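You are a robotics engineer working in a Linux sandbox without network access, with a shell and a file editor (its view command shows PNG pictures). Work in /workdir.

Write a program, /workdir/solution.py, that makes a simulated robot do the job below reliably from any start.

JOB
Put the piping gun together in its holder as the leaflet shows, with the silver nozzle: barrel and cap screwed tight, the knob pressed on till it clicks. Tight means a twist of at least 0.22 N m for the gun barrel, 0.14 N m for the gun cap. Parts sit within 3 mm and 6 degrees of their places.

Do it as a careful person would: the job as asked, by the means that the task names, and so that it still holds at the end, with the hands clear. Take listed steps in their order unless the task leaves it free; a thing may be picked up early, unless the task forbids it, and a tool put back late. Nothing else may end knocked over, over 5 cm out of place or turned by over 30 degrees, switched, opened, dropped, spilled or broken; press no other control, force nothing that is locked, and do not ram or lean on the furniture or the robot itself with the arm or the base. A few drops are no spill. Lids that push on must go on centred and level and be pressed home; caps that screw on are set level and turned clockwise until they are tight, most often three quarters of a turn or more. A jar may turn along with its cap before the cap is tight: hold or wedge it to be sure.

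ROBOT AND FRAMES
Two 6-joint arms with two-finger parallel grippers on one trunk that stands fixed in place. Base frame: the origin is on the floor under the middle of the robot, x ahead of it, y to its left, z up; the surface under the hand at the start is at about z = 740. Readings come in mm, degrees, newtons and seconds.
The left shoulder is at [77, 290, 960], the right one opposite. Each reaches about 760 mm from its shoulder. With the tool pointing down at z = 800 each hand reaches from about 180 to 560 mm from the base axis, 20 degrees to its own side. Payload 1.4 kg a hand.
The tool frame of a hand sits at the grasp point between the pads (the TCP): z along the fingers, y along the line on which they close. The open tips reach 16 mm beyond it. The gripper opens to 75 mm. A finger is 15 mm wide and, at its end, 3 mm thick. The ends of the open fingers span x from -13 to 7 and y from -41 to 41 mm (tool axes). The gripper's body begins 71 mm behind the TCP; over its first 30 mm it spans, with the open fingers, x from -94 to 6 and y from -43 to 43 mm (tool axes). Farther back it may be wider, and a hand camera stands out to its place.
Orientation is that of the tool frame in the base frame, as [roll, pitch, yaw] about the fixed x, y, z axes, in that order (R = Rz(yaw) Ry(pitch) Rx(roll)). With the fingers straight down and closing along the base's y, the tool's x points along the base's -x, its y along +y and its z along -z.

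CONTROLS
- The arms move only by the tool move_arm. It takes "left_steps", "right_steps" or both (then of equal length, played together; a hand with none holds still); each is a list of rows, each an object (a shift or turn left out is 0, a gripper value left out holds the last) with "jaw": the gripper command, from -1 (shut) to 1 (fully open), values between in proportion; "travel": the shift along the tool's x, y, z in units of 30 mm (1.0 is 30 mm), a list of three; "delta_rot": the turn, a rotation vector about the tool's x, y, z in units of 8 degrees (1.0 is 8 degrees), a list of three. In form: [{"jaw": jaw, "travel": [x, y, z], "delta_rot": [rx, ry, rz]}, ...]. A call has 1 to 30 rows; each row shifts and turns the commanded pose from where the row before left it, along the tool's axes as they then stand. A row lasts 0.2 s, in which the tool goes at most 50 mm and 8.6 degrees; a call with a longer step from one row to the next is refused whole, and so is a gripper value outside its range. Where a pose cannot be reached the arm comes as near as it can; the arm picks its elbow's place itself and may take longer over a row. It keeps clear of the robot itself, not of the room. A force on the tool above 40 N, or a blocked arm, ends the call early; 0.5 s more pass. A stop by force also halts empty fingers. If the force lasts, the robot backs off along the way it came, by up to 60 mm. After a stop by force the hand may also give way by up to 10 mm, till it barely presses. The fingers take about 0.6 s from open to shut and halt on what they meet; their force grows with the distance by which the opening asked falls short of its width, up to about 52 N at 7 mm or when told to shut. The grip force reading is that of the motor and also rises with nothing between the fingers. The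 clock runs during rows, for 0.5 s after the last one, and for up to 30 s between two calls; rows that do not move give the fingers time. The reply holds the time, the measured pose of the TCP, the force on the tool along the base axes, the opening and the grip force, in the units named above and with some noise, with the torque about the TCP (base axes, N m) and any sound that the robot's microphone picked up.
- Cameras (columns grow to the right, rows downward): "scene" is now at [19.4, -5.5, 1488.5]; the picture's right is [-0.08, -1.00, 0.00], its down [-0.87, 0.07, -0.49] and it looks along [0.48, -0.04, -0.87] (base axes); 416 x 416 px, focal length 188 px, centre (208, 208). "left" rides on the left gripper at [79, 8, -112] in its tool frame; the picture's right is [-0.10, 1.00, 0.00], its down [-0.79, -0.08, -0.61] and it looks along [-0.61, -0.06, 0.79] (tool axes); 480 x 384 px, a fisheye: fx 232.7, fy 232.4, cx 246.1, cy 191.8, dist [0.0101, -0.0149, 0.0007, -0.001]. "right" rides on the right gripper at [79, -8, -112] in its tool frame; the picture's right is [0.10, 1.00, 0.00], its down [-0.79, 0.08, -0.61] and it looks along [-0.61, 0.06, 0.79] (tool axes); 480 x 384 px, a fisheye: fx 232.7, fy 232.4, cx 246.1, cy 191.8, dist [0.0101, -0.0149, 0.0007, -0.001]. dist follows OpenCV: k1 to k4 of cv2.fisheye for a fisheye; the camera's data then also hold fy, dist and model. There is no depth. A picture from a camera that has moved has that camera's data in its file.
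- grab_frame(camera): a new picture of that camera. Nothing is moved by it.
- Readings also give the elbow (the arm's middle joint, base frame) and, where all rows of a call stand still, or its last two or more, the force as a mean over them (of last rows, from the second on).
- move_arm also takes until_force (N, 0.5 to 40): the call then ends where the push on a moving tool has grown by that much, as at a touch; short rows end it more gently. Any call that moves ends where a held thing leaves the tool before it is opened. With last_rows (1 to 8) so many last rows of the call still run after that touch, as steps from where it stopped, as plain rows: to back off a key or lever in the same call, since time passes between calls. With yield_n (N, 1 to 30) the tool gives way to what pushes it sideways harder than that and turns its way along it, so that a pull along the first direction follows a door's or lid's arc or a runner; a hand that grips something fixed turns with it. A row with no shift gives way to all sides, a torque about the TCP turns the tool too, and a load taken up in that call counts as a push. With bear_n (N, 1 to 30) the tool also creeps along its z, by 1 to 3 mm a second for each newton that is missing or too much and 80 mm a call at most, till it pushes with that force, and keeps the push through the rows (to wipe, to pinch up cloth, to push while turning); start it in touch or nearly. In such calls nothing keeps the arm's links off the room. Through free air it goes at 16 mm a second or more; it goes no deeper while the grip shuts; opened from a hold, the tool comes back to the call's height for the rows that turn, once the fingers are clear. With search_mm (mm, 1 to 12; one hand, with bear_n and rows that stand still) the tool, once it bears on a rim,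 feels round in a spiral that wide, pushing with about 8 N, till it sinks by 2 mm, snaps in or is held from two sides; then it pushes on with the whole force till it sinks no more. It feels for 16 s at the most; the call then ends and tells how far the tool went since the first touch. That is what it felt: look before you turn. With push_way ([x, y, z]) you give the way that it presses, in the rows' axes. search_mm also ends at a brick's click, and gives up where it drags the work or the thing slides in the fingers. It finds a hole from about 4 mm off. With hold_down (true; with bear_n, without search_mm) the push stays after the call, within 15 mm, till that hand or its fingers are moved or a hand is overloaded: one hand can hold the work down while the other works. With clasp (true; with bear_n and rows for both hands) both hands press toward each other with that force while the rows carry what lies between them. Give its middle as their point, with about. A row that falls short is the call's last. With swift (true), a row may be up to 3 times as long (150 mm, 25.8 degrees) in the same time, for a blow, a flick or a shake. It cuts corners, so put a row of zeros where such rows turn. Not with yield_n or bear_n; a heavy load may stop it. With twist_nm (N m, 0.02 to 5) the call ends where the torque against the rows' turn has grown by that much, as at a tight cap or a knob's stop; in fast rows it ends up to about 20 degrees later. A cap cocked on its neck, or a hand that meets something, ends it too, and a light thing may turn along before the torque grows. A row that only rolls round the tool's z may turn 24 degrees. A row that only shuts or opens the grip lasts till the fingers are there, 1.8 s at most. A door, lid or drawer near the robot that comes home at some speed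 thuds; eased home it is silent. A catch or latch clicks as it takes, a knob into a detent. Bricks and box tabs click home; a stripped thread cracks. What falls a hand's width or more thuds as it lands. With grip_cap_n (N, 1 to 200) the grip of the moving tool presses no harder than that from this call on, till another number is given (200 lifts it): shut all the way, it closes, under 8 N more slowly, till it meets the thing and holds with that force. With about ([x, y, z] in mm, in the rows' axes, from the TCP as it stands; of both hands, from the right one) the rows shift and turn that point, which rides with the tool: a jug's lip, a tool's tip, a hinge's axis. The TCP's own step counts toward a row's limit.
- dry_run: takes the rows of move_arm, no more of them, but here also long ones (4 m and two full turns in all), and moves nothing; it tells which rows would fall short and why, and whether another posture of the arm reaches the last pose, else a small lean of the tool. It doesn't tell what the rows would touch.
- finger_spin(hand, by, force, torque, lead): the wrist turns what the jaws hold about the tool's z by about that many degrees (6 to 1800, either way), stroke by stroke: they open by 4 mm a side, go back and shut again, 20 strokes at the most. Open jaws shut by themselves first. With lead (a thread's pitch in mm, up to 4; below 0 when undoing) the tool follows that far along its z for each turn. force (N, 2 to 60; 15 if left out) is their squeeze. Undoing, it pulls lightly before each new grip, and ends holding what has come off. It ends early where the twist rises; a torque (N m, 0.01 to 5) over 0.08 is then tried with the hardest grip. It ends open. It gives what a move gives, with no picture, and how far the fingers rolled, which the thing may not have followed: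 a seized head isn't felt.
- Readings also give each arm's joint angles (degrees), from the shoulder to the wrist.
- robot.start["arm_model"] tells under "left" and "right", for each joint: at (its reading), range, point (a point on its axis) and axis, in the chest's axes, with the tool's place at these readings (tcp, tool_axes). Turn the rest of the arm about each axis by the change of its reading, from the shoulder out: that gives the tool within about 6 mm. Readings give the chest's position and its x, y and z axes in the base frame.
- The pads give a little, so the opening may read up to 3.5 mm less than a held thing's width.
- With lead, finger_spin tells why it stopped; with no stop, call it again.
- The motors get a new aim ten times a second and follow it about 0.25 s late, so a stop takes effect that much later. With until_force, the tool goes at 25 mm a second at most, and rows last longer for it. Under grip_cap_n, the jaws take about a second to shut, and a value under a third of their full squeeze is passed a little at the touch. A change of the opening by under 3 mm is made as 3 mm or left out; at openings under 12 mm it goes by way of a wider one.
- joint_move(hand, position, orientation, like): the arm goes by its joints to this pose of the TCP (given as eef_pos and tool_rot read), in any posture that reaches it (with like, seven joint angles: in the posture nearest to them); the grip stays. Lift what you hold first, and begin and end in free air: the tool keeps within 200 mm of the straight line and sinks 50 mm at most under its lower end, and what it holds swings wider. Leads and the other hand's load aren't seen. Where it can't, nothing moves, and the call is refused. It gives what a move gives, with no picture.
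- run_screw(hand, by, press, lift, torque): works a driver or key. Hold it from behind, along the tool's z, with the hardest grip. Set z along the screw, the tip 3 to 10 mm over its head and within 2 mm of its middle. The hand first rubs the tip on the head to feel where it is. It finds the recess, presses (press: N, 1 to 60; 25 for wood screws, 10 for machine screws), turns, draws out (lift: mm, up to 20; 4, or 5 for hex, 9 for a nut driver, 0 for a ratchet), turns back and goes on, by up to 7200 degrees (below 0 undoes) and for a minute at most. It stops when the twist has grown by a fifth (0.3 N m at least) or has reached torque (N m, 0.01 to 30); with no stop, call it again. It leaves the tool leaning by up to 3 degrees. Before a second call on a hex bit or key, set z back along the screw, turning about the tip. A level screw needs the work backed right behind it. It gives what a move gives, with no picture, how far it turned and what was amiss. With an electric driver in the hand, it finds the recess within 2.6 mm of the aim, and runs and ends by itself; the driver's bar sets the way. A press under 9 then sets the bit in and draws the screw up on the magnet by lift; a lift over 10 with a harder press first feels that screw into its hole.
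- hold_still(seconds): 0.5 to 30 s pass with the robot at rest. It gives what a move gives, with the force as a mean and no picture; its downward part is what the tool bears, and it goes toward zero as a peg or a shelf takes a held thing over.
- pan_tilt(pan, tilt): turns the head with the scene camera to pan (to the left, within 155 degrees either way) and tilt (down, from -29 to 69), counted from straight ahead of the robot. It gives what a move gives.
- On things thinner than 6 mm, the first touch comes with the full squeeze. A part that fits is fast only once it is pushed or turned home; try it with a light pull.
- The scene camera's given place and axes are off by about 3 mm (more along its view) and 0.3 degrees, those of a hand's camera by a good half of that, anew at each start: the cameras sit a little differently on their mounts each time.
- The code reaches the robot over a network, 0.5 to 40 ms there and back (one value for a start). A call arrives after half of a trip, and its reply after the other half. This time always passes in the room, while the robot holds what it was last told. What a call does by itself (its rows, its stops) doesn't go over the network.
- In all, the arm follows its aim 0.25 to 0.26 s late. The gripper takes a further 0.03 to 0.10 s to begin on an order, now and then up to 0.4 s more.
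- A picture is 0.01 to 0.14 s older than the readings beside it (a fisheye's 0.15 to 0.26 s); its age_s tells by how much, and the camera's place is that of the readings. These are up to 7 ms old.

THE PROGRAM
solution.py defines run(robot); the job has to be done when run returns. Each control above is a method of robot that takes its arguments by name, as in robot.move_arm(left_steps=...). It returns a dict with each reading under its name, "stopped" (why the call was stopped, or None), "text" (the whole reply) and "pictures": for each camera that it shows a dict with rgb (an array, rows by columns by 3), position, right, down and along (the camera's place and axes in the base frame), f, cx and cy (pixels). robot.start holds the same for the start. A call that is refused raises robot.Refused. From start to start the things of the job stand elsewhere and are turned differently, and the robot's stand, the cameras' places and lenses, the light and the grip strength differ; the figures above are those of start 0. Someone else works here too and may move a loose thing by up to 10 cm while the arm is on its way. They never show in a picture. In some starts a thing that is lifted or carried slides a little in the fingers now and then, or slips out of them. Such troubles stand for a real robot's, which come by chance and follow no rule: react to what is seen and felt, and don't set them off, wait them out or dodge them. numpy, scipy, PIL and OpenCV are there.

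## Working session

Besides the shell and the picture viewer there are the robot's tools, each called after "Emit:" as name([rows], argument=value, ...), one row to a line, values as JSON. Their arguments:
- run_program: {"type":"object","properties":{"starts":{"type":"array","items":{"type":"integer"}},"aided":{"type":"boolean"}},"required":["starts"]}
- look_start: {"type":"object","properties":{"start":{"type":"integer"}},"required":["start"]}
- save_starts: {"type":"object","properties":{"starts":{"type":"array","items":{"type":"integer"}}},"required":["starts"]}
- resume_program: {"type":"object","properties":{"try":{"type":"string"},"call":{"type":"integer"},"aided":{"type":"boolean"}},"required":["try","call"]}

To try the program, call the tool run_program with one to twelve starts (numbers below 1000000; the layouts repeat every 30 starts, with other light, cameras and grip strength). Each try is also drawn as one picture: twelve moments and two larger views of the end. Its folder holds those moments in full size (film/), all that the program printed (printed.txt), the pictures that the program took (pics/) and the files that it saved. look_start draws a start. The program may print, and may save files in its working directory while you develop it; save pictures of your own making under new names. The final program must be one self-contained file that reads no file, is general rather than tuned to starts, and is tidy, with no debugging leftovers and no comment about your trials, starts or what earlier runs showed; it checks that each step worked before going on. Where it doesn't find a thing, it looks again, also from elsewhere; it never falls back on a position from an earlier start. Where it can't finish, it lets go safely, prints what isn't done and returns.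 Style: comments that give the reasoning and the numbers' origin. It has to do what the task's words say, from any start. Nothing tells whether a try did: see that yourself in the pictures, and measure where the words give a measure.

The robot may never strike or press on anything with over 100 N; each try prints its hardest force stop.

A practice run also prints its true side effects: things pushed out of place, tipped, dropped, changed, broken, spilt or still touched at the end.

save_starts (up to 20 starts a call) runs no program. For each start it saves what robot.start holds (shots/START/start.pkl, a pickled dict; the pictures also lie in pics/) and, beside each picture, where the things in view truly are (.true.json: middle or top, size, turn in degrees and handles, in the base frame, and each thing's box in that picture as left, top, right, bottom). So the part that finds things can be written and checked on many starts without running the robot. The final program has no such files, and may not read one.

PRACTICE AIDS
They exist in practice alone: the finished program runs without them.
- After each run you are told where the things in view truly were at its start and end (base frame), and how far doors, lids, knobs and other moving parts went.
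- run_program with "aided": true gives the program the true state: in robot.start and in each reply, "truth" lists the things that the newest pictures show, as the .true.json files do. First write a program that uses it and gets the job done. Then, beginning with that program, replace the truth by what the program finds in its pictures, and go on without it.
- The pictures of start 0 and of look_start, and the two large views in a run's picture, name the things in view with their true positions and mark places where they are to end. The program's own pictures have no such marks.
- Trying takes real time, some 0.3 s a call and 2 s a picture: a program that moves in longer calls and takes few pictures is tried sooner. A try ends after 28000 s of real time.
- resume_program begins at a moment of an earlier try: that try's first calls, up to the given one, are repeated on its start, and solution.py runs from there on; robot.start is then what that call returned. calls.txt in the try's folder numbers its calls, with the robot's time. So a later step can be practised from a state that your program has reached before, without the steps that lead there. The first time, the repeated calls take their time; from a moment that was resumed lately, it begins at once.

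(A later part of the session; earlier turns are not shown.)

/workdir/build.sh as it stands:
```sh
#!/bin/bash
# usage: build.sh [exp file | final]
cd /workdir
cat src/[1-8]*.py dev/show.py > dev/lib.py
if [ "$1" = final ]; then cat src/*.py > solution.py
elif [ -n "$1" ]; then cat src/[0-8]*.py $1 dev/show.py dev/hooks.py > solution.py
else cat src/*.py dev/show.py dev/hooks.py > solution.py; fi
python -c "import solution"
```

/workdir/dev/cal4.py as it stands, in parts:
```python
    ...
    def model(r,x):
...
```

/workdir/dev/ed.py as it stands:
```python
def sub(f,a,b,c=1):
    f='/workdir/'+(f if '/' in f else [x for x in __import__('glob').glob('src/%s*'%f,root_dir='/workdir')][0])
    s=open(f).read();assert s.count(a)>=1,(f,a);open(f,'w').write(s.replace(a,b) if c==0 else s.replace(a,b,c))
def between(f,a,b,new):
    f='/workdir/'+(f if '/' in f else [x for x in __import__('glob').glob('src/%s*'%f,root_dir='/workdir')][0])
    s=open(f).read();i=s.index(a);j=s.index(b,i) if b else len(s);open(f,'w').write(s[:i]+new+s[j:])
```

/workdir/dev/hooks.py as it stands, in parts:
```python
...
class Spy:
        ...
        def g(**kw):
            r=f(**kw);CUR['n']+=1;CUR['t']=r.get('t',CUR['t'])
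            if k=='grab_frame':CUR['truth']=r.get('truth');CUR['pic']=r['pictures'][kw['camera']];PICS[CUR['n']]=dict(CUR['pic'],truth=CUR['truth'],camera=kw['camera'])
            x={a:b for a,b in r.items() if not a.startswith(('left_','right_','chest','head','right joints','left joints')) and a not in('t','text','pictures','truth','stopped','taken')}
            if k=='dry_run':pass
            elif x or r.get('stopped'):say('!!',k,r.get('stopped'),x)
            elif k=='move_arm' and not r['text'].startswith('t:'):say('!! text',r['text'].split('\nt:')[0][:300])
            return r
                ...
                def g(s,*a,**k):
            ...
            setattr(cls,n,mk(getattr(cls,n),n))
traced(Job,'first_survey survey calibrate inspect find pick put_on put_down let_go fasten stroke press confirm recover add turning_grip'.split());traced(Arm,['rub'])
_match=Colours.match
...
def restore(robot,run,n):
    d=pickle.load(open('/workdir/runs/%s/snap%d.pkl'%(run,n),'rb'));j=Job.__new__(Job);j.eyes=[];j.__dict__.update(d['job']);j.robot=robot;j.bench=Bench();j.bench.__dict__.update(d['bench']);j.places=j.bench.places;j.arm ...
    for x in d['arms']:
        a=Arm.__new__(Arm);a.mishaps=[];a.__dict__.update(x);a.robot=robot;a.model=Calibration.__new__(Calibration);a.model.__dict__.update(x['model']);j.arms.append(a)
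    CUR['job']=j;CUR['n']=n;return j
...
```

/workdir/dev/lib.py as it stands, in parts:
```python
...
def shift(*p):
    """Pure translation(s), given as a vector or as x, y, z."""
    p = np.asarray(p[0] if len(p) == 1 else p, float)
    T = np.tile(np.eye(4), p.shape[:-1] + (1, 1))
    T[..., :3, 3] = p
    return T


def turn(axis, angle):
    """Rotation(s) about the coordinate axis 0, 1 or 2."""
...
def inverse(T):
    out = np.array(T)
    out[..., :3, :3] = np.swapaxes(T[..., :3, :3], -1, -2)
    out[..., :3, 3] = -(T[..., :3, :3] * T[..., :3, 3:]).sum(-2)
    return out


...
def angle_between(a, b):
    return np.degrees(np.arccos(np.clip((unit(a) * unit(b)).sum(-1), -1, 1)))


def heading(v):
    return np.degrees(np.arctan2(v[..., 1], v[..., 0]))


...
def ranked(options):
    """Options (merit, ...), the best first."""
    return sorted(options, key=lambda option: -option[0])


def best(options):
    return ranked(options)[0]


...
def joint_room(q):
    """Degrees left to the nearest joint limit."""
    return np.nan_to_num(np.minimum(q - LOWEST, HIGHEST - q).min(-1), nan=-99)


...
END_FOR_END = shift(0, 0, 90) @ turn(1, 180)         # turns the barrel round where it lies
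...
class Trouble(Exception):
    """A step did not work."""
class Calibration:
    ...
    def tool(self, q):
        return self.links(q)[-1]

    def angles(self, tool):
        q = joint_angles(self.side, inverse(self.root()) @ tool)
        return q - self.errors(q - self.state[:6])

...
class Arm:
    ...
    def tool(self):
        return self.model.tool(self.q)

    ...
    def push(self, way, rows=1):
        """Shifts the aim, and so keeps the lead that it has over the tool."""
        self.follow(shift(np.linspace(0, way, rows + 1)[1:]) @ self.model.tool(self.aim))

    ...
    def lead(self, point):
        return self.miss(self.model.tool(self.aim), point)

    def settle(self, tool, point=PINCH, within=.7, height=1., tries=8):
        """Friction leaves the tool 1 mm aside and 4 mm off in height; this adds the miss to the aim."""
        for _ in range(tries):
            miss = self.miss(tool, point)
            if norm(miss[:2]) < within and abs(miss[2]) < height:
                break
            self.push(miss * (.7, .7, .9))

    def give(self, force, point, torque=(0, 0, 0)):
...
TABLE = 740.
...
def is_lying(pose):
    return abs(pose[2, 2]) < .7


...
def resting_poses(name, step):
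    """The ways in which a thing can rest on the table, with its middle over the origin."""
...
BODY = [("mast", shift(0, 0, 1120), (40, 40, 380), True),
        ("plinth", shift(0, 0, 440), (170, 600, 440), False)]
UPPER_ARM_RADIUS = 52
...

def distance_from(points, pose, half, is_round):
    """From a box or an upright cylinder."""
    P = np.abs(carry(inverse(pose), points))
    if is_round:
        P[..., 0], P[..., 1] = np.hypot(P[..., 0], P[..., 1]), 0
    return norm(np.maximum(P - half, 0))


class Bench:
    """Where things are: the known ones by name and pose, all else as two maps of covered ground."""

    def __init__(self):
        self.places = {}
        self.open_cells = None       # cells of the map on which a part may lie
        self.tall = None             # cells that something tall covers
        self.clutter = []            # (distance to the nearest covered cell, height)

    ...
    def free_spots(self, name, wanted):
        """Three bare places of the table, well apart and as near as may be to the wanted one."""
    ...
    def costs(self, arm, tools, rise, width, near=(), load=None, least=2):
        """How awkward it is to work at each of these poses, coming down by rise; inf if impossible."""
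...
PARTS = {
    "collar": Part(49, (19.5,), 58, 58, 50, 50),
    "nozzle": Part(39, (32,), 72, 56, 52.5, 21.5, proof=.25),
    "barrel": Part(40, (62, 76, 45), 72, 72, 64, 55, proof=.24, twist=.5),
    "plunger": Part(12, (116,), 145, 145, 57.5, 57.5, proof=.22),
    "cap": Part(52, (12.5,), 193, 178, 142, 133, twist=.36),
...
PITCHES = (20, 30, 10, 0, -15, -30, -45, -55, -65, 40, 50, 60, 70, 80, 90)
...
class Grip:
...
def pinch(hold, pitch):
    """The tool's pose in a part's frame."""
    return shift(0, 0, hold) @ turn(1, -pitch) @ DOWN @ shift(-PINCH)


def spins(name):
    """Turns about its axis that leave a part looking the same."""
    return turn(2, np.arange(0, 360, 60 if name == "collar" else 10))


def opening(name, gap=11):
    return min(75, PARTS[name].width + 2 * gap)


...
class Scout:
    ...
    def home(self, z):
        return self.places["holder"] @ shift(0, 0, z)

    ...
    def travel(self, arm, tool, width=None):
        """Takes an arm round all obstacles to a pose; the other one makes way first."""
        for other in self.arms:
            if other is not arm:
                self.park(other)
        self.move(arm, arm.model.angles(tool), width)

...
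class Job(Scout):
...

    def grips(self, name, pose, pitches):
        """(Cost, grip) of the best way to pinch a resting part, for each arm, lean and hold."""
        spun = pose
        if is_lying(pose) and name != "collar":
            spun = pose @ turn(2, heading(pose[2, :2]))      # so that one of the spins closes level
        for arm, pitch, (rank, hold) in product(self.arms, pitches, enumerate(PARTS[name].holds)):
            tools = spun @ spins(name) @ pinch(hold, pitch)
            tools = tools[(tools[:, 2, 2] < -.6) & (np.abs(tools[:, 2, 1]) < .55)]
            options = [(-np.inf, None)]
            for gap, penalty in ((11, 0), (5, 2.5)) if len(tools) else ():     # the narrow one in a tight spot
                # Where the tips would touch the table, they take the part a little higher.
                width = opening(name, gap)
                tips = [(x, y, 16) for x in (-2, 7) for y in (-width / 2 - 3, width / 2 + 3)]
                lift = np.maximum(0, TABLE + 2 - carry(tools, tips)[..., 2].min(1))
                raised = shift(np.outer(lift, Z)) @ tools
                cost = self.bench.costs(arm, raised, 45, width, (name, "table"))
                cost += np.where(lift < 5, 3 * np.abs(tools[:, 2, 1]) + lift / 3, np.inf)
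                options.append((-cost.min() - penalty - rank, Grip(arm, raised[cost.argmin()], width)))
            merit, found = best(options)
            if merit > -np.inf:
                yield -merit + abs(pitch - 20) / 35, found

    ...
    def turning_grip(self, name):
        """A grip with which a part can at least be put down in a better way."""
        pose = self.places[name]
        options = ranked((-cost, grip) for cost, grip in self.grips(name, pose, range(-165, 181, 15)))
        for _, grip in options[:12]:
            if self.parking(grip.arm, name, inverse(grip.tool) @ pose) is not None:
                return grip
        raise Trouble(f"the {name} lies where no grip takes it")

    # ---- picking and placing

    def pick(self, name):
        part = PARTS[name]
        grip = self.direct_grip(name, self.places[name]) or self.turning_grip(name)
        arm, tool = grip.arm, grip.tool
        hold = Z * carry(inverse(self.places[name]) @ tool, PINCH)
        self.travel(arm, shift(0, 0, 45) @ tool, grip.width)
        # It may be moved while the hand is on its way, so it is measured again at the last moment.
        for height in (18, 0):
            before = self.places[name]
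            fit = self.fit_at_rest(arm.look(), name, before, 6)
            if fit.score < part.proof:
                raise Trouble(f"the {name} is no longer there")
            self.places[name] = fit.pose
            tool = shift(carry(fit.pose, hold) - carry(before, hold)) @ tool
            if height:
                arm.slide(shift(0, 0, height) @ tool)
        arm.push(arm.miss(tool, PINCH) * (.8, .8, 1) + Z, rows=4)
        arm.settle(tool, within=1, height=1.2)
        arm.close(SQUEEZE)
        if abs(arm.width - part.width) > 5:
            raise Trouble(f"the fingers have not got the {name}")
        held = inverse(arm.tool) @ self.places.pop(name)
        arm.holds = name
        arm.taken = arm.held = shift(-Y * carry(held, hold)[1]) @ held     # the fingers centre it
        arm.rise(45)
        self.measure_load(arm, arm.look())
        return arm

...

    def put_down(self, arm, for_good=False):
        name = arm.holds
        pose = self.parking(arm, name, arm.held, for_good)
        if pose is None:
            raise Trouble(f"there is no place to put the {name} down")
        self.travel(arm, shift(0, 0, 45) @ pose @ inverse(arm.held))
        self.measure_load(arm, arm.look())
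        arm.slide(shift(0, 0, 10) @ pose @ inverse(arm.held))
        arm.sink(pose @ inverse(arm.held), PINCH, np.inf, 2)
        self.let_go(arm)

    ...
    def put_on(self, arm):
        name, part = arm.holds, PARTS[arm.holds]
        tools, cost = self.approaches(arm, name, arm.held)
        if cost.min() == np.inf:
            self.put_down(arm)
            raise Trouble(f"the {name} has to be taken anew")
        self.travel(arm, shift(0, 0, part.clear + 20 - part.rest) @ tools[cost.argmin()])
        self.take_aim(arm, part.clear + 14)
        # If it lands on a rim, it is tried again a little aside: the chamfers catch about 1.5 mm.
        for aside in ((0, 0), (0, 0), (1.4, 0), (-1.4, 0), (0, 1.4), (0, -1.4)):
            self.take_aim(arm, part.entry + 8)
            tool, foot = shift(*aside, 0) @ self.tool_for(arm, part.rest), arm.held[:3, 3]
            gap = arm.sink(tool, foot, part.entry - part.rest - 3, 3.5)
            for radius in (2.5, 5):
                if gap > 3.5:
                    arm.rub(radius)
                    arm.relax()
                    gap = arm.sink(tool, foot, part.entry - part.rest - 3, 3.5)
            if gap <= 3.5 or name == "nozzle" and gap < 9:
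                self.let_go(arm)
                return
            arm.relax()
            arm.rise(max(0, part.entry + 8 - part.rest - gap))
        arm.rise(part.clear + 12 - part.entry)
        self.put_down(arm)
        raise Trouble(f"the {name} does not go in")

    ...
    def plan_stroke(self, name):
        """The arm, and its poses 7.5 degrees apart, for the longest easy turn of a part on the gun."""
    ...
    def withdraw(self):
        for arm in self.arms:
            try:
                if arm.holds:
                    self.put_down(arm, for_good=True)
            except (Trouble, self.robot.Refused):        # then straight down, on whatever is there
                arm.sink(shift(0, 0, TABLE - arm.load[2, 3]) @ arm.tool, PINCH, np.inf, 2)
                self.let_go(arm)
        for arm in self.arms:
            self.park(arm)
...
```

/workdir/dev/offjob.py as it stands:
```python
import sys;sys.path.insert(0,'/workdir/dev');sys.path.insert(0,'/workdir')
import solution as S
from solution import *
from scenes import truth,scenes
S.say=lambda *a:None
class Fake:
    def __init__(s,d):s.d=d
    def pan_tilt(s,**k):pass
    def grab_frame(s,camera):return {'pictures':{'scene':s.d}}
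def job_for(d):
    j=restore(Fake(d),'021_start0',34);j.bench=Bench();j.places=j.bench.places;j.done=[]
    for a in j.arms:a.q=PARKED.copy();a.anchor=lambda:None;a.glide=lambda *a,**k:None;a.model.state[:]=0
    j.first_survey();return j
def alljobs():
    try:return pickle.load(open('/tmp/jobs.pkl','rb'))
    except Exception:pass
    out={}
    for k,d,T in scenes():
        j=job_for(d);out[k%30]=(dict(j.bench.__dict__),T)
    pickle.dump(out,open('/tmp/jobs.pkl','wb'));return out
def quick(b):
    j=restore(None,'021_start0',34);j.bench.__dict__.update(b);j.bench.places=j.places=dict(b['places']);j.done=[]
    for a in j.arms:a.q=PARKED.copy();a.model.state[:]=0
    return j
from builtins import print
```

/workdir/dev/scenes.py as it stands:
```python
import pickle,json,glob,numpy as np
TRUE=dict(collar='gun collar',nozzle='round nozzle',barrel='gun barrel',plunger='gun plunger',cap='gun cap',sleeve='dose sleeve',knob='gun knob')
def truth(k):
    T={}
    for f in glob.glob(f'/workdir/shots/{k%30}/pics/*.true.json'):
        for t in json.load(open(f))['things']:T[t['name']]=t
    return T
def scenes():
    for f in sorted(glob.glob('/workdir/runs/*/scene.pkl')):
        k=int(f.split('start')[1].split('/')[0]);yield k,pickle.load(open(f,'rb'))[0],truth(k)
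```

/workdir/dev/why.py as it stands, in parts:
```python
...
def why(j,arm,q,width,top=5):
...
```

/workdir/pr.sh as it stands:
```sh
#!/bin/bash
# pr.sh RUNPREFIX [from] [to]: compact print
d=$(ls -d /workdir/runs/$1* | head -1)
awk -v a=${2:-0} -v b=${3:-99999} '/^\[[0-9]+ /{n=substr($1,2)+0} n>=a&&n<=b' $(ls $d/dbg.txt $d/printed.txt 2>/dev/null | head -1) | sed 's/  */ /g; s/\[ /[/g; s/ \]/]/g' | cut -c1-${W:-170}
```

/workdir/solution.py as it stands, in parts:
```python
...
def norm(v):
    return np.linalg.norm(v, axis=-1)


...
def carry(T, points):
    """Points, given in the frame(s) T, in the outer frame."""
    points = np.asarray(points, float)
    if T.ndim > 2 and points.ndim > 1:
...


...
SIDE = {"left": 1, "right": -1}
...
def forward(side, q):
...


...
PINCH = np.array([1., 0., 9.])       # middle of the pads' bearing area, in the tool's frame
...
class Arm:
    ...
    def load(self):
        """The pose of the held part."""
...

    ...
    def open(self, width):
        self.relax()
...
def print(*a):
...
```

```bash
cd /workdir && cat dev/why.py dev/moves.py | head -60; cat > /tmp/lead.py <<'E'
import sys;sys.path[:0]=['/workdir','/workdir/dev']
import solution as S, pickle, glob, numpy as np
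from solution import *
from builtins import print
L=[]
for d in sorted(glob.glob('/workdir/runs/02[57]_*')):
    try:log=pickle.load(open(d+'/log.pkl','rb'))['log']
    except Exception as e:continue
    for m in log:
        if m['kind']=='move' and not m['holds']:
            s=SIDE[m['arm']];e=carry(forward(s,m['aim']),PINCH)-carry(forward(s,m['q']),PINCH)
            if carry(m['tool'],PINCH)[2]<790:L.append((norm(e),*e,m['n'],float(d.split('start')[1]),norm(np.array(m['F']))))
L=np.array(L);print(len(L),np.percentile(L[:,0],[50,90,99,99.8]));print(L[np.argsort(-L[:,0])[:25]].round(1))
E
python /tmp/lead.py
```

```text
from offjob import *
np.set_printoptions(precision=0)
def why(j,arm,q,width,top=5):
    fr=arm.model.links(q);balls=np.vstack([finger_balls(width),BODY_BALLS,[*carry(arm.model.mount,-10*Z),CAMERA_RADIUS]])
    P=np.vstack([carry(fr[-1],balls[:,:3]),carry(fr[2],np.linspace(.4,1,3)[:,None]*FOREARM)]);B=np.vstack([balls,[[0,0,k,FOREARM_RADII[k]] for k in range(3)]])
    o=[]
    for n,d in j.bench.distances(P).items():
        d=d-B[:,3]
        for k in np.argsort(d)[:2]:o.append((d[k],n,B[k],P[k]))
    for d,n,b,p in sorted(o,key=lambda x:x[0])[:top]:print('  %.0f'%d,n,b,p)
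    print('  tool z',fr[-1][:3,2].round(2).tolist(),'x',fr[-1][:3,0].round(2).tolist(),'elbow',fr[2][:3,3],'wrist',fr[3][:3,3],fr[4][:3,3])
def at(r,n):
    d='/workdir/runs/'+r.replace('.','_start');import glob
    k=max(x for x in [int(f.split('snap')[-1][:-4]) for f in glob.glob(d+'/snap*.pkl')] if x<=n)
    D=pickle.load(open(d+'/log.pkl','rb'));j=restore(None,r.replace('.','_start'),k)
    rec=[x for x in D['log'] if x['kind']=='rec' and x['n']<=n][-1];j.places.update(rec['places'])
    f=[x for x in D['log'] if x['kind']=='fit' and x['n']<=n and x['name']==rec['name'] and x['others']];f=max([x for x in f if x['n']==f[-1]['n']],key=lambda x:x['score']);j.places[rec['name']]=f['pose']
    if n==rec['n']:
        p=Picture(D['pics'][n]);p.pose=rec['cam'];p.usable=np.frombuffer(zlib.decompress(rec['usable']),'u1').reshape(p.usable.shape);j.places.update(rec['places']);j.places[rec['name']]=j.recognise(p,rec['name'],rec['target'])
    m=[x for x in D['log'] if x['kind']=='move' and x['n']<=n][-1]
    return j,j.arms[m['arm']=='right'],m
if __name__=='__main__':
  for a in sys.argv[1:]:
    r,n=a.split(':');j,arm,m=at(r,int(n));print(a,m['q'],m['F']);why(j,arm,m['q'],m['w'],7)
import sys,pickle;sys.path.insert(0,'/workdir/dev')
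from lib import *
np.set_printoptions(precision=1,suppress=True,linewidth=220)
r,lo,hi=sys.argv[1],int(sys.argv[2]),int(sys.argv[3])
D=pickle.load(open('/workdir/runs/'+r.replace('.','_start')+'/log.pkl','rb'))
for m in D['log']:
    if m['kind']=='move' and lo<=m['n']<=hi:print(m['n'],m['arm'][0],'q',m['q'],'aim-q',m['aim']-m['q'],'p',carry(m['tool'],PINCH),'F',m['F'],'w',m['w'])
757 [  3.8   10.3   89.79 111.79]
[[ 120.7  -36.8    5.5 -114.8  698.    66.    37.8]
 [ 116.   -29.1    2.3 -112.3  578.    66.    36.2]
 [ 107.8  -30.5    6.  -103.2  738.    66.    32.8]
 [ 107.2  -31.1    3.4 -102.5  669.    66.    31.5]
 [ 102.9  -28.9    4.1  -98.6  697.    66.    33.9]
 [  96.   -23.3    2.3  -93.1  577.    66.    33.7]
 [  93.3  -28.    -2.4  -89.   764.    66.    32. ]
 [  90.5  -23.6    4.7  -87.2  737.    66.    28.2]
 [  89.2  -25.1    2.5  -85.6  668.    66.    26.1]
 [  87.9  -17.3   -5.5  -86.   629.    66.    29.4]
 [  86.2  -18.7   -8.4  -83.8  603.    66.    34. ]
 [  85.4  -22.6    2.9  -82.3  696.    66.    26.4]
 [  77.1  -18.     3.   -74.9  576.    66.    23.9]
 [  74.2  -18.7    3.7  -71.8  736.    66.    21.2]
 [  71.9  -19.3    1.7  -69.2  667.    66.    22.6]
 [  71.6  -19.3   -2.2  -68.9  763.    66.    24.2]
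 [  68.9  -17.8    2.2  -66.6  695.    66.    21.2]
 [  66.8  -12.4   -4.4  -65.5  628.    66.    20.8]
 [  65.7  -13.5   -7.3  -63.9  602.    66.    23.7]
 [  59.6    0.2    0.   -59.6  866.    61.    10.4]
 [  59.3  -12.9    3.8  -57.7  575.    66.    18.9]
 [  57.8  -14.3    2.6  -56.   735.    66.    16.2]
 [  55.   -14.3    1.   -53.1  666.    66.    16.4]
 [  54.   -13.7    0.8  -52.2  694.    66.    17.8]
 [  52.1   -7.2    3.7  -51.4  828.    63.    31.9]]
```

```bash
cd /workdir && PYTHONPATH=dev python - <<'E'
from ed import *
sub('70','("plinth", shift(0, 0, 440), (170, 600, 440), False)]','("plinth", shift(0, 0, 436), (160, 600, 436), False)]')
between('70','def distance_from','class Bench','''def distance_from(points, pose, half, is_round):
    """From a box or an upright cylinder; below 0 inside it."""
    P = np.abs(carry(inverse(pose), points))
    if is_round:
        P[..., 0], P[..., 1] = np.hypot(P[..., 0], P[..., 1]), 0
    return norm(np.maximum(P - half, 0)) + np.minimum((P - half).max(-1), 0)


''')
sub('50','''                break
            self.push(miss * (.7, .7, .9))''','''                break
            if norm(self.lead(point)) > 18:                      # friction takes 12 at the most
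                raise Trouble("the hand meets something")
            self.push(miss * (.7, .7, .9))''')
between('80','    def grips(self','    # ---- picking and placing','''    def grips(self, name, pose, pitches, holds, least):
        """(Cost, grip) of the best way to pinch a resting part, for each arm, lean and hold."""
        spun = pose
        if is_lying(pose) and name != "collar":
            spun = pose @ turn(2, heading(pose[2, :2]))      # so that one of the spins closes level
        for arm, pitch, (rank, hold) in product(self.arms, pitches, enumerate(holds)):
            tools = spun @ spins(name) @ pinch(hold, pitch)
            tools = tools[(tools[:, 2, 2] < -.6) & (np.abs(tools[:, 2, 1]) < .55)]
            options = [(-np.inf, None)]
            for gap, penalty in ((11, 0), (5, 2.5)) if len(tools) else ():     # the narrow one in a tight spot
                # Where the tips would touch the table, they take the part a little higher.
                width = opening(name, gap)
                tips = [(x, y, 16) for x in (-2, 7) for y in (-width / 2 - 3, width / 2 + 3)]
                lift = np.maximum(0, TABLE + 2 - carry(tools, tips)[..., 2].min(1))
                raised = shift(np.outer(lift, Z)) @ tools
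                cost = self.bench.costs(arm, raised, 45, width, (name, "table"), least=least)
                cost += np.where(lift < 5, 3 * np.abs(tools[:, 2, 1]) + lift / 3, np.inf)
                options.append((-cost.min() - penalty - rank, Grip(arm, raised[cost.argmin()], width)))
            merit, found = best(options)
            if merit > -np.inf:
                yield -merit + abs(pitch - 20) / 35, found

    def approaches(self, arm, name, held):
        """Tool poses that hold the part at rest on the gun, and what it costs to get there."""
        part = PARTS[name]
        tools = self.home(part.rest) @ spins(name) @ inverse(held)
        cost = self.bench.costs(arm, tools, part.clear + 20 - part.rest, opening(name, 7),
                                ("holder", name, *self.done))
        too_low = carry(inverse(held), PINCH)[2] < min(part.holds) - 15      # fingers would hit the gun
        return tools, cost + (np.inf if too_low else 0)

    def direct_grip(self, name, pose, least=2):
        """The grip that best takes a part from this pose to the gun, or None."""
        merit, found = best([(-np.inf, None)] + [
            (-cost - self.approaches(grip.arm, name, inverse(grip.tool) @ pose)[1].min(), grip)
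            for cost, grip in self.grips(name, pose, PITCHES, PARTS[name].holds, least)])
        return found

    def parkings(self, arm, name, held):
        """Poses on the table to which this grip can take the part, the best first."""
        options = []
        for spot in self.bench.free_spots(name, (330, 150 * arm.side)):
            for way in resting_poses(name, 30):
                if is_lying(way) or name != "nozzle" or way[2, 2] < 0:       # its tip is no stand
                    poses = shift(*spot, 0) @ way @ spins(name)
                    poses = poses[(poses @ inverse(held))[:, 2, 2] < -.6]
                    tools = shift(0, 0, 3) @ poses @ inverse(held)
                    if len(poses):
                        cost = self.bench.costs(arm, tools, 42, opening(name), (name, "table"))
                        cost += 6 * np.abs(tools[:, 2, 1]) + is_lying(way) + 9 * (way[2, 2] < -.7)
                        options.append((-cost.min(), poses[cost.argmin()]))
        return [pose for merit, pose in ranked(options)[:12] if merit > -np.inf]

    def good_parking(self, arm, name, held):
        """A parking from which another grip takes the part to the gun, or None."""
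        return next((pose for pose in self.parkings(arm, name, held) if self.direct_grip(name, pose)), None)

    def choose_grip(self, name):
        """A grip that takes the part to the gun, or else one that lays it down in a better way.

        The hand's outline is drawn some 4 mm too wide, which is given up where nothing else will do.
        """
        pose, holds = self.places[name], PARTS[name].holds
        holds += tuple(np.arange(min(holds) - 30, 18, -30))
        spare = None
        for least in (2, -4):
            grip = self.direct_grip(name, pose, least)
            if grip:
                return grip
            for _, grip in ranked((-cost, grip) for cost, grip in
                                  self.grips(name, pose, range(-165, 181, 15), holds, least))[:12]:
                held = inverse(grip.tool) @ pose
                if self.good_parking(grip.arm, name, held) is not None:
                    return grip
                spare = spare or self.parkings(grip.arm, name, held) and grip
        if not spare:
            raise Trouble(f"the {name} lies where no grip takes it")
        return spare

''')
sub('80','grip = self.direct_grip(name, self.places[name]) or self.turning_grip(name)','grip = self.choose_grip(name)')
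between('80','    def put_down(self','        self.travel(arm, shift(0, 0, 45) @ pose @ inverse(arm.held))','''    def put_down(self, arm):
        name = arm.holds
        poses = self.parkings(arm, name, arm.held)
        if not poses:
            raise Trouble(f"there is no place to put the {name} down")
        pose = next((pose for pose in poses if self.direct_grip(name, pose)), poses[0])
''')
sub('80','self.put_down(arm, for_good=True)','self.put_down(arm)')
sub('dev/hooks.py','add turning_grip','add')
E
./build.sh && cd dev && cat > t_park.py <<'E'
from why import *
import time
for a in sys.argv[1:]:
    r,n=a.split(':');n=int(n);j=restore(None,r.replace('.','_start'),n)
    arm=[x for x in j.arms if x.holds][0];t=time.time()
    P=j.parkings(arm,arm.holds,arm.held);print(a,arm.holds,len(P),'pitch',angle_between(arm.held[:3,2],-Z),carry(inverse(arm.held),PINCH),[(round(p[2,2],1),bool(j.direct_grip(arm.holds,p))) for p in P[:5]],time.time()-t)
E
grep -n "no place" ../runs/027_start62/dbg.txt | head -3; ls ../runs/027_start62/snap*; python t_park.py 027.64:245
```

```text
721:[861 1172] < put_down TROUBLE there is no place to put the knob down
722:[861 1172] < put_on TROUBLE there is no place to put the knob down
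723:[861 1172] < add TROUBLE there is no place to put the knob down
../runs/027_start62/snap117.pkl
../runs/027_start62/snap140.pkl
../runs/027_start62/snap185.pkl
../runs/027_start62/snap210.pkl
../runs/027_start62/snap389.pkl
../runs/027_start62/snap413.pkl
../runs/027_start62/snap44.pkl
../runs/027_start62/snap454.pkl
../runs/027_start62/snap505.pkl
../runs/027_start62/snap529.pkl
../runs/027_start62/snap70.pkl
../runs/027_start62/snap703.pkl
../runs/027_start62/snap728.pkl
../runs/027_start62/snap774.pkl
../runs/027_start62/snap798.pkl
../runs/027_start62/snap833.pkl
../runs/027_start62/snap863.pkl
../runs/027_start62/snap865.pkl
../runs/027_start62/snap867.pkl
../runs/027_start62/snap869.pkl
../runs/027_start62/snap871.pkl
../runs/027_start62/snap873.pkl
../runs/027_start62/snap875.pkl
027.64:245 barrel 3 pitch 143.383402305099 [-6. -1. 43.] [(np.float64(-1.0), False), (np.float64(-1.0), False), (np.float64(-1.0), False)] 0.058478355407714844
```

```bash
cd /workdir/dev && python t_park.py 027.62:863; cd ..; W=160 ./pr.sh 027_start62 774 861 | grep -v '^\[[0-9 ]*\] \. ' | tail -50
```

```text
027.62:863 knob 3 pitch 135.67992815992176 [-10.   4.   9.] [(np.float64(-1.0), False), (np.float64(-1.0), False), (np.float64(-1.0), False)] 0.13190674781799316
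[794 1082] > recover knob
[798 1087] > add knob
[798 1087] SNAP 
[798 1087] > find knob
[798 1087] > survey
[801 1092] > inspect knob
[804 1099] around 0.81 overlap 0.90
[804 1099] recognise knob [517.1 -72.8 751.5] tilt 180 head 120 truth [517.0, -73.0, 752.0] yaw -57.0 tilt 180
[807 1103] around 1.00 overlap 0.93
[807 1103] recognise knob [516.3 -72.4 751.1] tilt 180 head 96 truth [517.0, -73.0, 752.0] yaw -57.0 tilt 180
[807 1103] < inspect True
[807 1103] > pick knob
[807 1103] > turning_grip knob
[810 1109] fit knob 0.58 d [0.28 -1.44 -0.22 -0.36 0.05 0.01] mid [518. -73.7 751.3] tilt 179.4 [517.0, -73.0, 752.0] yaw -57.0 tilt 180
[813 1111] fit knob 0.54 d [-0.13 -0.12 0.65 -0.27 0.29 -0.42] mid [518.1 -73.8 750.7] tilt 179.1 [517.0, -73.0, 752.0] yaw -57.0 tilt 180
[819 1118] fit knob 0.58 d [-0.26 -0.02 0.65 2.62 -0.93 0.01] mid [518. -74. 790.1] tilt 178.6 [516.0, -73.0, 790.0] yaw -57.0 tilt 180
[819 1118] load knob moved [-0.1 -0.2 -1. -0. -0.2 0.] 
[819 1118] > put_on right
[819 1118] > put_down right
[823 1128] fit knob 0.65 d [0.14 0.64 -0.02 0.05 -0.1 0.] mid [394.4 -168.5 797.1] tilt 89.6 [395.0, -170.0, 797.0] yaw -144.0 tilt 89
[823 1128] load knob moved [-1.4 0.1 2.5 0.1 0.3 -0.1] SLID
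[827 1131] sink knob right gap 4.73 away -1.85 side 0.85 pitch 45 Fz 4.40
[827 1131] > let_go right
[830 1135] < put_on TROUBLE the knob has to be taken anew
[830 1135] < add TROUBLE the knob has to be taken anew
[830 1135] PRINT Trouble: the knob has to be taken anew.
[830 1135] > recover knob
[833 1139] > add knob
[833 1139] SNAP 
[833 1139] > find knob
[833 1139] > survey
[836 1143] > inspect knob
[839 1149] around 1.00 overlap 0.97
[839 1149] recognise knob [400. -152.9 750.4] tilt 180 head -146 truth [401.0, -154.0, 752.0] yaw 104.0 tilt 180
[842 1154] around 1.00 overlap 0.97
[842 1154] recognise knob [400.9 -152.6 751.] tilt 180 head 117 truth [401.0, -154.0, 752.0] yaw 104.0 tilt 180
[842 1154] < inspect True
[842 1154] > pick knob
[842 1154] > turning_grip knob
[845 1158] fit knob 0.60 d [-1.99 0.29 1.1 -0.01 -0.4 0.12] mid [401. -152.3 749.9] tilt 179.6 [401.0, -154.0, 752.0] yaw 104.0 tilt 180
[848 1160] fit knob 0.55 d [-1.97 0.45 0.88 0.07 0.49 -0.07] mid [402.8 -151.9 749.] tilt 179.9 [401.0, -154.0, 752.0] yaw 104.0 tilt 180
[861 1172] fit knob 0.69 d [1.52 -0.36 -0.19 -0.38 -0.93 0.03] mid [398.3 -154.1 792.1] tilt 179.6 [397.0, -155.0, 793.0] yaw 104.0 tilt 179
[861 1172] load knob moved [-0.3 0.2 -2.3 -0. -1. 0.] 
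[861 1172] > put_on right
[861 1172] > put_down right
[861 1172] < put_down TROUBLE there is no place to put the knob down
[861 1172] < put_on TROUBLE there is no place to put the knob down
[861 1172] < add TROUBLE there is no place to put the knob down
[861 1172] PRINT Trouble: there is no place to put the knob down.
[861 1172] > recover knob
```

```bash
cd /workdir && PYTHONPATH=dev python - <<'E'
from ed import *
between('80','    def parkings(self','        options = []','''    def parkings(self, arm, name, held, drop=0):
        """Poses on the table to which this grip can take the part, or to within drop; the best first."""
''')
sub('80','tools = shift(0, 0, 3) @ poses @ inverse(held)','tools = shift(0, 0, drop) @ poses @ inverse(held)')
sub('80','tools, 42, opening(name)','tools, 45 - drop, opening(name)')
between('80','    def good_parking','    def choose_grip','')
sub('80','''                held = inverse(grip.tool) @ pose
                if self.good_parking(grip.arm, name, held) is not None:
                    return grip
                spare = spare or self.parkings(grip.arm, name, held) and grip
''','''                poses = self.parkings(grip.arm, name, inverse(grip.tool) @ pose)
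                if any(self.direct_grip(name, parked) for parked in poses):
                    return grip
                if poses and not spare:
                    spare = grip
''')
sub('80','poses = self.parkings(arm, name, arm.held)\n','poses = self.parkings(arm, name, arm.held) + self.parkings(arm, name, arm.held, drop=10)\n')
E
./build.sh && cd dev && sed -i 's/P=j.parkings(arm,arm.holds,arm.held)/P=j.parkings(arm,arm.holds,arm.held,10)/' t_park.py && python t_park.py 027.62:863 027.64:245
cat > t_feas.py <<'E'
from offjob import *
import time
def kind(j,n):
    w=j.places[n]
    try:g=j.choose_grip(n)
    except Trouble:return None,'NONE'
    held=inverse(g.tool)@w
    room=j.bench.costs(g.arm,g.tool[None],45,g.width,(n,'table'))[0]<np.inf
    if j.approaches(g.arm,n,held)[1].min()<np.inf:return g,'' if room else 'tight'
    return g,('TURN' if any(j.direct_grip(n,p) for p in j.parkings(g.arm,n,held)) else 'SPARE')+('' if room else 'tight')
if __name__=='__main__':
  for k,(b,T) in sorted(alljobs().items()):
    j=quick(b);out=[]
    for n in PARTS:
        if n not in j.places:out.append(n+' MISSING');continue
        for w in [j.places[n]]+([j.places[n]@END_FOR_END] if n=='barrel' else []):
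            j.places[n]=w;g,s=kind(j,n)
            out.append(('%s%s%d'%(n[:1],g.arm.name[0].upper(),angle_between(g.tool[:3,2],-w[:3,2]))+('n' if g.width<opening(n) else '') if g else n)+s)
        if n in('barrel','cap','knob'):
            try:j.plan_stroke(n)
            except Trouble:out.append('(NOSTROKE)')
        j.places[n]=j.home(PARTS[n].seat);j.done.append(n)
    print(k,' '.join(out),flush=True)
E
time python t_feas.py
```

```text
027.62:863 knob 3 pitch 135.67992815992176 [-10.   4.   9.] [(np.float64(-1.0), False), (np.float64(-1.0), False), (np.float64(-1.0), False)] 0.1253046989440918
027.64:245 barrel 3 pitch 143.383402305099 [-6. -1. 43.] [(np.float64(-1.0), False), (np.float64(-1.0), False), (np.float64(-1.0), False)] 0.05870985984802246
0 cL20 nR40 bL70 bL60 pR30 cR20 sR20 kR20
1 cL15 nR20 bR90 bR55 pR30 cR20 sL20 kL20
2 cL20 nL20 bL70 bL60 pR40 cL30 sR30 kR30
3 cL0 nL20 bR45 bL80n pR30 cR20 sR30 kL20
4 cL20 nL20 bR80 bL60 pL40 cR30 sL40 kR30
5 cL20 nL20 bL80 bL60 pL50 cR20 sR20 kL30
6 cL20 nL30 bL80n bR45 pR30 cR20 sR40 kL20
7 cR0 nR20 bR80 bR70n pR40 cR20 sR20 kR30
8 cR20 nR20 bR45 bL80 pR20 cR20 sR20 kR20
9 cL20 nL20 bL60 bL70 pL50 cR30 sL20 kL20
10 cR20 nR20 bL80 bL80 pR30 cL40 sR20 kR20
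11 cL20 nL20 bR60 bL60 pR30 cR30 sR20 kR20
12 cL0 nL20 bR80 bL80 pR40 cL20 sR30 kR30
13 cR20 nR20 bL55 bR65n pR30 cR20 sR20 kR20
14 cL20 nL20 bL104TURN bL70 pR40 cL20 sL20 kL20
15 cL20 nL20 bR80 bL80 pR30 cR20 sR40 kL30
16 cL20 nL20 bL65 bL119TURN pL50 cL30 sR40 kL20
17 cR20 nR20 bL55 bL119TURN pR30 cL30 sR40 kR40
18 cL0 nL20 bL80 bL70 pL40 cL20 sR30 kL20
19 cL20 nL20 bR80 bR80 pR30 cL30 sR20 kR20
20 cR20 nR20 bR55 bR70 pR50 cR20 sR15 kR40
21 cL30 nR20 bL45 bR65 pR40 cR20 sR40 kR20
22 cL20 nL20 bR80 bL65 pR30 cR20 sR20 kR20
23 cL20 nL20 bR55 bL60 pR20 cR20 sR20 kR20
24 cL20 nL20 bR60 bR70 pL30 cL20 sL20 kL40
25 cR20 nL20 bL80 bL45 pR30 cR20 sR40 kR30
26 cL40 nL20 bL60 bR70 pR30 cR20 sR20 kR20
27 cL30 nR20 bL45 bR70 pR30 cR20 sR30 kR20
28 cR20 nL20 bL60 bR45 pR20 cR20 sR20 kR20
29 cL15 nL20 bL60 bL70 pL20 cL20 sL40 kL30
real	1m3.028s
user	1m3.139s
sys	0m0.084s
```

```bash
cd /workdir/dev && cat > /tmp/t.py <<'E'
from why import *
j=restore(None,'027_start62',863);arm=j.arms[1];name='knob';held=arm.held
for spot in j.bench.free_spots(name,(330,150*arm.side)):
    rows=[]
    for way in resting_poses(name,30):
        if is_lying(way):
            poses=shift(*spot,0)@way@spins(name);tools=shift(0,0,10)@poses@inverse(held)
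            for T in tools[tools[:,2,2]<-.5]:
                q=np.array([arm.model.angles(shift(0,0,z)@T) for z in(0,18,35)]);jr=joint_room(q).min()
                room=j.bench.room(arm,np.nan_to_num(q),opening(name),(name,'table')).min()
                rows.append((min(jr-3,room-2),jr,room,q[0],T[2,2]))
    for m,jr,room,q,z in ranked(rows)[:2]:
        print(spot,'jr %.0f room %.0f z %.2f'%(jr,room,z),q);why(j,arm,q,56,3)
E
PYTHONPATH=. python /tmp/t.py
```

```text
Traceback (most recent call last):
  File "/tmp/t.py", line 1, in <module>
    from why import *
  File "/workdir/dev/why.py", line 1, in <module>
    from offjob import *
  File "/workdir/dev/offjob.py", line 2, in <module>
    import solution as S
  File "/workdir/solution.py", line 5, in <module>
    import cv2
ModuleNotFoundError: No module named 'cv2'
```

```bash
cd /workdir/dev && echo $PYTHONPATH; cp /tmp/t.py t_tmp.py; python t_tmp.py
```

```text
[ 328. -152.] jr 34 room -5 z -0.70 [  1.  54. 104.  49.  49.  51.]
  -5 table [-84. -28. -72.  17.] [ 363. -270.  752.]
  -5 table [-84.   0. -72.  17.] [ 387. -256.  752.]
  129 holder [ 3. 30.  6.  4.] [ 355. -140.  760.]
  tool z [-0.36, 0.62, -0.7] x [-0.35, 0.61, 0.72] elbow [ 292. -292. 1117.] wrist [ 439. -289.  913.] [ 407. -290.  846.]
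[ 328. -152.] jr 8 room -5 z -0.70 [ 9. 67. 76. 76. 61. 28.]
  -5 table [-84. -28. -72.  17.] [ 417. -236.  752.]
  -5 table [-84.   0. -72.  17.] [ 431. -212.  752.]
  98 holder [-46.  39. -56.  13.] [ 418. -159.  768.]
  tool z [-0.62, 0.36, -0.7] x [-0.6, 0.35, 0.72] elbow [ 319. -255. 1065.] wrist [ 511. -224.  904.] [ 465. -232.  846.]
[348. -84.] jr 4 room -5 z -0.70 [17. 73. 62. 81. 56. 36.]
  -5 table [-84. -28. -72.  17.] [ 437. -168.  752.]
  -5 table [-84.   0. -72.  17.] [ 451. -144.  752.]
  30 holder [-78.  38. -68.  14.] [ 464. -108.  753.]
  tool z [-0.62, 0.36, -0.7] x [-0.6, 0.35, 0.72] elbow [ 319. -215. 1038.] wrist [ 525. -151.  907.] [ 485. -164.  846.]
[348. -84.] jr 39 room -5 z -0.70 [11. 55. 99. 44. 45. 63.]
  -5 table [-84. -28. -72.  17.] [ 383. -202.  752.]
  -5 table [-84.   0. -72.  17.] [ 407. -188.  752.]
  70 holder [-14.  31.  -6.   6.] [386. -89. 756.]
  tool z [-0.36, 0.62, -0.7] x [-0.35, 0.61, 0.72] elbow [ 291. -249. 1111.] wrist [ 449. -217.  917.] [ 427. -222.  846.]
[ 396. -172.] jr 19 room -5 z -0.70 [-2. 65. 79. 65. 51. 47.]
  -5 table [-84. -28. -72.  17.] [ 431. -290.  752.]
  -5 table [-84.   0. -72.  17.] [ 455. -276.  752.]
  102 holder [ 6. 30. 15.  2.] [ 419. -153.  755.]
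  tool z [-0.36, 0.62, -0.7] x [-0.35, 0.61, 0.72] elbow [ 318. -305. 1075.] wrist [ 510. -311.  912.] [ 475. -310.  846.]
[ 396. -172.] jr 37 room -5 z -0.70 [ -6.  48. 115.  23.  43.  81.]
  -5 table [-84. -28. -72.  17.] [ 368. -291.  752.]
  -5 table [-84.   0. -72.  17.] [ 396. -291.  752.]
  111 holder [ 6. 30. 15.  2.] [ 425. -166.  755.]
  tool z [0.0, 0.72, -0.7] x [0.0, 0.7, 0.72] elbow [ 275. -320. 1137.] wrist [ 403. -332.  920.] [ 395. -331.  846.]
```

```bash
cd /workdir && python dev/moves.py 027.62 843 861; cd dev; python why.py 027.62:855
```

```text
843 r q [ 24.2  15.5 145.3 -25.8  91.3   2.6] aim-q [-0.5 -0.3 -0.1  0.3 -0.5 -0.6] p [ 399.6 -150.5  794.6] F [0.1, -0.3, -0.7] w 56.0
846 r q [ 24.1  22.2 146.2 -34.1  91.1   2.5] aim-q [-0.3  0.2 -0.   0.5 -0.3 -0.4] p [ 401.9 -150.   770.1] F [-0.6, -0.3, 1.5] w 56.0
849 r q [ 24.1  27.4 146.5 -39.3  91.    2.3] aim-q [-0.7  0.3 -0.3  0.3 -0.4 -0.5] p [ 400.3 -150.7  750.1] F [-1.4, -0.9, 1.6] w 56.0
850 r q [ 23.8  27.6 146.5 -39.4  90.9   2.2] aim-q [-0.7  0.4 -0.6  0.3 -0.5 -0.5] p [ 400.4 -152.1  749. ] F [-1.8, 0.2, 1.8] w 56.0
851 r q [ 23.8  27.6 146.4 -39.1  90.8   2.1] aim-q [-0.8  0.5 -0.8  0.4 -0.5 -0.6] p [ 400.5 -152.2  748.8] F [-5.0, -0.4, 4.6] w 55.9
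852 r q [ 23.7  27.6 146.3 -38.9  90.7   2. ] aim-q [-0.8  0.5 -1.1  0.6 -0.5 -0.6] p [ 400.6 -152.3  748.7] F [-7.9, -0.5, 8.5] w 55.9
853 r q [ 23.7  27.5 146.  -38.2  90.7   2. ] aim-q [-0.9  0.6 -1.2  0.2 -0.4 -0.6] p [ 400.5 -152.4  748.6] F [-5.8, -0.7, 5.4] w 55.9
854 r q [ 23.7  27.5 145.8 -37.8  90.7   2. ] aim-q [-0.9  0.6 -1.4  0.2 -0.5 -0.6] p [ 401.2 -152.2  748.7] F [-8.5, -1.4, 10.3] w 55.8
855 r q [ 23.7  27.4 145.4 -36.9  90.6   2. ] aim-q [-0.9  0.7 -1.3 -0.4 -0.5 -0.7] p [ 401.  -152.4  748.5] F [-7.6, -1.4, 9.3] w 55.9
856 r q [ 23.7  27.4 145.2 -36.4  90.6   2. ] aim-q [-1.   0.7 -1.4 -0.5 -0.5 -0.7] p [ 401.  -152.4  748.5] F [-4.6, -1.2, 4.8] w 55.9
857 r q [ 23.7  27.4 145.1 -36.2  90.6   2. ] aim-q [-1.   0.7 -1.6 -0.3 -0.5 -0.7] p [ 401.4 -152.2  748.7] F [-10.7, -0.7, 11.0] w 55.8
858 r q [ 23.2  27.7 143.8 -36.8  90.4   1.8] aim-q [-0.6  0.3 -0.3  0.3 -0.3 -0.5] p [ 412.1 -149.8  753. ] F [-0.3, -0.6, -0.1] w 31.1
859 r q [ 23.3  16.7 143.1 -24.6  90.4   1.8] aim-q [-0.1 -0.2 -0.5  0.2 -0.1 -0.1] p [ 408.4 -150.7  794.6] F [0.8, -0.3, -1.5] w 31.1
027.62:855 [ 24.  27. 145. -37.  91.   2.] [-7.6, -1.4, 9.3]
  -1 table [  6. -29.  15.   2.] [ 412. -180.  741.]
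  -1 table [ 6. 29. 15.  2.] [ 391. -124.  741.]
  9 knob [  3. -30.   6.   4.] [ 408. -182.  749.]
  10 knob [ 3. 30.  6.  4.] [ 387. -125.  749.]
  79 plinth [ 0.  0.  2. 62.] [ 270. -204.  959.]
  79 plinth [  85.   -8. -120.   24.] [ 263. -211.  783.]
  92 holder [-1. 29. 15.  2.] [ 396. -123.  746.]
  tool z [0.65, 0.24, -0.72] x [-0.68, -0.25, -0.69] elbow [ 188. -238. 1195.] wrist [ 270. -204.  959.] [ 317. -183.  906.]
```

```bash
cd /workdir && cat > /tmp/lead.py <<'E'
import solution as S, pickle, glob, numpy as np
from solution import *
from builtins import print
L=[]
for d in sorted(glob.glob('/workdir/runs/02[457]_*')):
    try:log=[m for m in pickle.load(open(d+'/log.pkl','rb'))['log'] if m['kind']=='move']
    except Exception as e:continue
    for m,n in zip(log,log[1:]):
        if not m['holds'] and n['arm']==m['arm'] and n['w']<m['w']-4 and np.abs(n['aim']-m['aim']).max()<1e-6:
            s=SIDE[m['arm']];e=carry(forward(s,m['aim']),PINCH)-carry(forward(s,m['q']),PINCH);p=carry(m['tool'],PINCH)
            L.append((*e,m['n'],float(d.split('start')[1]),int(d.split('/')[-1][:3]),m['F'][2],p[2],*(carry(n['tool'],PINCH)-p)))
L=np.array(L)
for A in (L[L[:,7]<790],L[L[:,7]>=790]):
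    print(len(A));print(np.percentile(A[:,:3],[1,5,50,95,99],axis=0).round(1));print(np.percentile(norm(A[:,:2]),[50,95,99]));print(A[np.argsort(A[:,2])[:16]].round(1))
E
python /tmp/lead.py
```

```text
136
[[-5.9 -6.7 -8.5]
 [-3.2 -3.7 -5.6]
 [-0.9 -0.1 -2.5]
 [ 1.7  3.6  1.7]
 [ 3.8  7.3  3.1]]
[2.12 6.41 9.15]
[[ -7.2   3.7 -51.4 828.   63.   27.   31.8 761.4   1.3   1.2  -0.3]
 [ -2.7   9.1  -8.8 508.   13.   25.    0.6 752.7  -1.7   0.2  -1.1]
 [ -6.1   2.5  -7.9 121.   13.   25.    1.3 759.7  -2.7  -0.2  -3.1]
 [  1.7  -7.7  -7.1 558.    6.   25.    0.7 755.3   0.3  -0.4   0.1]
 [ -3.2  -0.7  -6.8 135.   60.   27.   -0.1 772.2  -0.1   0.   -2.7]
 [ -0.5  -2.6  -5.9 351.    5.   25.    1.6 752.    0.5   0.3  -1.1]
 [ -1.5   5.8  -5.8 331.   13.   25.   -0.2 751.   -0.   -0.   -0.2]
 [  0.3   6.3  -5.5 553.   13.   25.    0.  756.2   1.1  -0.4   1. ]
 [ -1.    2.5  -5.4 151.   66.   27.    0.9 771.7  -1.    0.8  -4.1]
 [ -1.6   2.8  -4.7  60.   60.   27.    0.7 759.7  -0.8   0.9  -2.2]
 [ -1.2   1.9  -4.6 210.   65.   27.    0.5 758.9  -0.5   0.5  -4.3]
 [ -2.6  -2.7  -4.6 357.    9.   25.    0.7 751.1  -1.3   0.1  -1.7]
 [ -2.4  -0.5  -4.5 543.   63.   27.   -0.9 753.6  -1.7  -0.1  -1.5]
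 [ -1.2   1.4  -4.5 162.   60.   27.    0.3 771.7   0.    0.1  -1.4]
 [ -1.5   1.4  -4.5 553.    8.   25.    0.8 753.3  -0.7  -0.2  -2.2]
 [  0.4  -4.9  -4.4 521.    5.   25.    0.6 752.7  -0.3  -0.2  -0.6]]
271
[[-3.3 -8.1 -8.5]
 [-2.7 -5.4 -6. ]
 [ 0.3 -1.1 -1.4]
 [ 3.   6.3  2.2]
 [ 4.6  8.   4.2]]
[2.34 7.59 8.69]
[[  2.4  -4.1  -9.8 595.    6.   25.    0.3 938.9   0.3  -0.2  -0.1]
 [ -1.9   7.6  -9.8 488.   13.   25.    0.7 885.6   0.3   0.1   0.1]
 [  1.7  -7.4  -9.  500.    6.   25.   -0.1 882.6   0.4  -0.5  -0.1]
 [ -2.2   9.   -8.2 462.   13.   25.    0.7 884.5  -0.4   0.4  -2.2]
 [  0.5  -6.8  -7.8 474.    6.   25.   -0.1 883.5   0.   -0.   -1.1]
 [  1.1  -7.1  -7.7 492.    6.   25.   -0.7 883.6   0.5  -0.4  -0.8]
 [  0.5  -7.1  -7.4 456.    6.   25.   -1.3 883.3   0.3  -0.2  -0.8]
 [  1.2  -6.6  -7.4 438.    6.   25.    0.2 884.8   0.7  -1.3  -2.3]
 [ -1.6   8.7  -7.3 481.   13.   25.   -0.1 882.5   0.4   0.3  -1.5]
 [ -2.7   5.3  -7.3 288.   13.   25.    0.2 855.8  -0.4  -0.1  -2.2]
 [ -2.1   7.6  -6.9 443.   13.   25.    0.  885.1  -0.6  -0.   -1.1]
 [  1.1  -4.4  -6.8 420.    6.   25.    0.8 886.1   0.2  -0.4  -1.8]
 [ -3.1  -2.7  -6.1 273.    4.   25.    0.9 871.9  -0.7   0.1  -3. ]
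 [ -2.3   6.7  -6.1 386.   13.   25.    1.  883.6  -0.1   0.3  -1.6]
 [  0.3  -5.5  -5.9 277.    6.   25.   -1.  870.   -0.2  -1.2  -2.5]
 [  0.   -1.   -5.7 310.    5.   25.    0.8 855.9  -0.8   0.7  -1.7]]
```

```bash
cd /workdir && cat > /tmp/lead.py <<'E'
import solution as S, pickle, glob, numpy as np
from solution import *
from builtins import print
L=[]
for d in sorted(glob.glob('/workdir/runs/02[457]_*')):
    try:log=[m for m in pickle.load(open(d+'/log.pkl','rb'))['log'] if m['kind']=='move']
    except Exception as e:continue
    F=np.array([m['F'] for m in log if not m['holds'] and carry(m['tool'],PINCH)[2]>780 and m['w']>66])
    big=[(m['n'],m['F'][2]) for m in log if not m['holds'] and carry(m['tool'],PINCH)[2]<780 and m['F'][2]>3.5]
    print(d[-11:],np.percentile(F[:,2],[1,50,99]).round(1),np.abs(F[:,:2]).max().round(1),big[:6])
E
python /tmp/lead.py
```

```text
024_start51 [-0.1  0.4  0.8] 1.0 []
024_start52 [-0.7  0.2  1.2] 0.6 []
024_start53 [-1.6 -1.  -0.3] 0.8 []
024_start54 [0.3 0.9 1.5] 1.2 []
024_start55 [-0.5  0.   0.5] 0.6 []
024_start56 [0.1 0.4 0.6] 0.7 []
024_start57 [-0.9  0.4  1.8] 2.1 []
024_start58 [-0.6 -0.6 -0.5] 0.9 []
024_start59 [0.  0.1 0.2] 0.9 []
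/025_start1 [-1.6 -0.3  1.3] 2.5 []
025_start10 [-1.9 -0.1  1.2] 4.9 []
025_start11 [-1.9 -0.1  1.2] 6.9 []
025_start13 [-2.   0.   2.1] 4.7 []
025_start14 [-1.3 -0.1  1.2] 6.0 []
/025_start3 [-2.4 -0.2  1.4] 4.1 []
/025_start4 [-1.8 -0.2  1.3] 4.4 []
/025_start5 [-1.7 -0.1  1.6] 4.8 []
/025_start6 [-1.6 -0.1  1.5] 5.3 []
/025_start7 [-1.4  0.   1.2] 2.6 [(67, 3.7), (81, 3.9), (117, 3.7)]
/025_start8 [-1.6 -0.2  1.3] 5.4 []
/025_start9 [-1.5  0.1  1.1] 4.1 []
027_start60 [-1.8 -0.1  1.4] 5.6 []
027_start61 [-1.7  0.   1.7] 5.5 []
027_start62 [-2.2 -0.1  1.5] 5.6 [(851, 4.6), (852, 8.5), (853, 5.4), (854, 10.3), (855, 9.3), (856, 4.8)]
027_start63 [-1.9  0.   1.3] 4.8 [(820, 6.8), (821, 11.4), (822, 16.5), (823, 20.1), (824, 23.1), (825, 26.2)]
027_start64 [-1.   0.   0.9] 3.2 []
027_start65 [-1.3  0.   1.1] 5.4 []
027_start66 [-1.8  0.   3.1] 6.2 [(572, 6.5), (573, 11.7), (574, 13.7), (575, 18.1), (576, 22.7), (577, 29.1)]
027_start67 [-1.5 -0.1  1. ] 3.9 []
```

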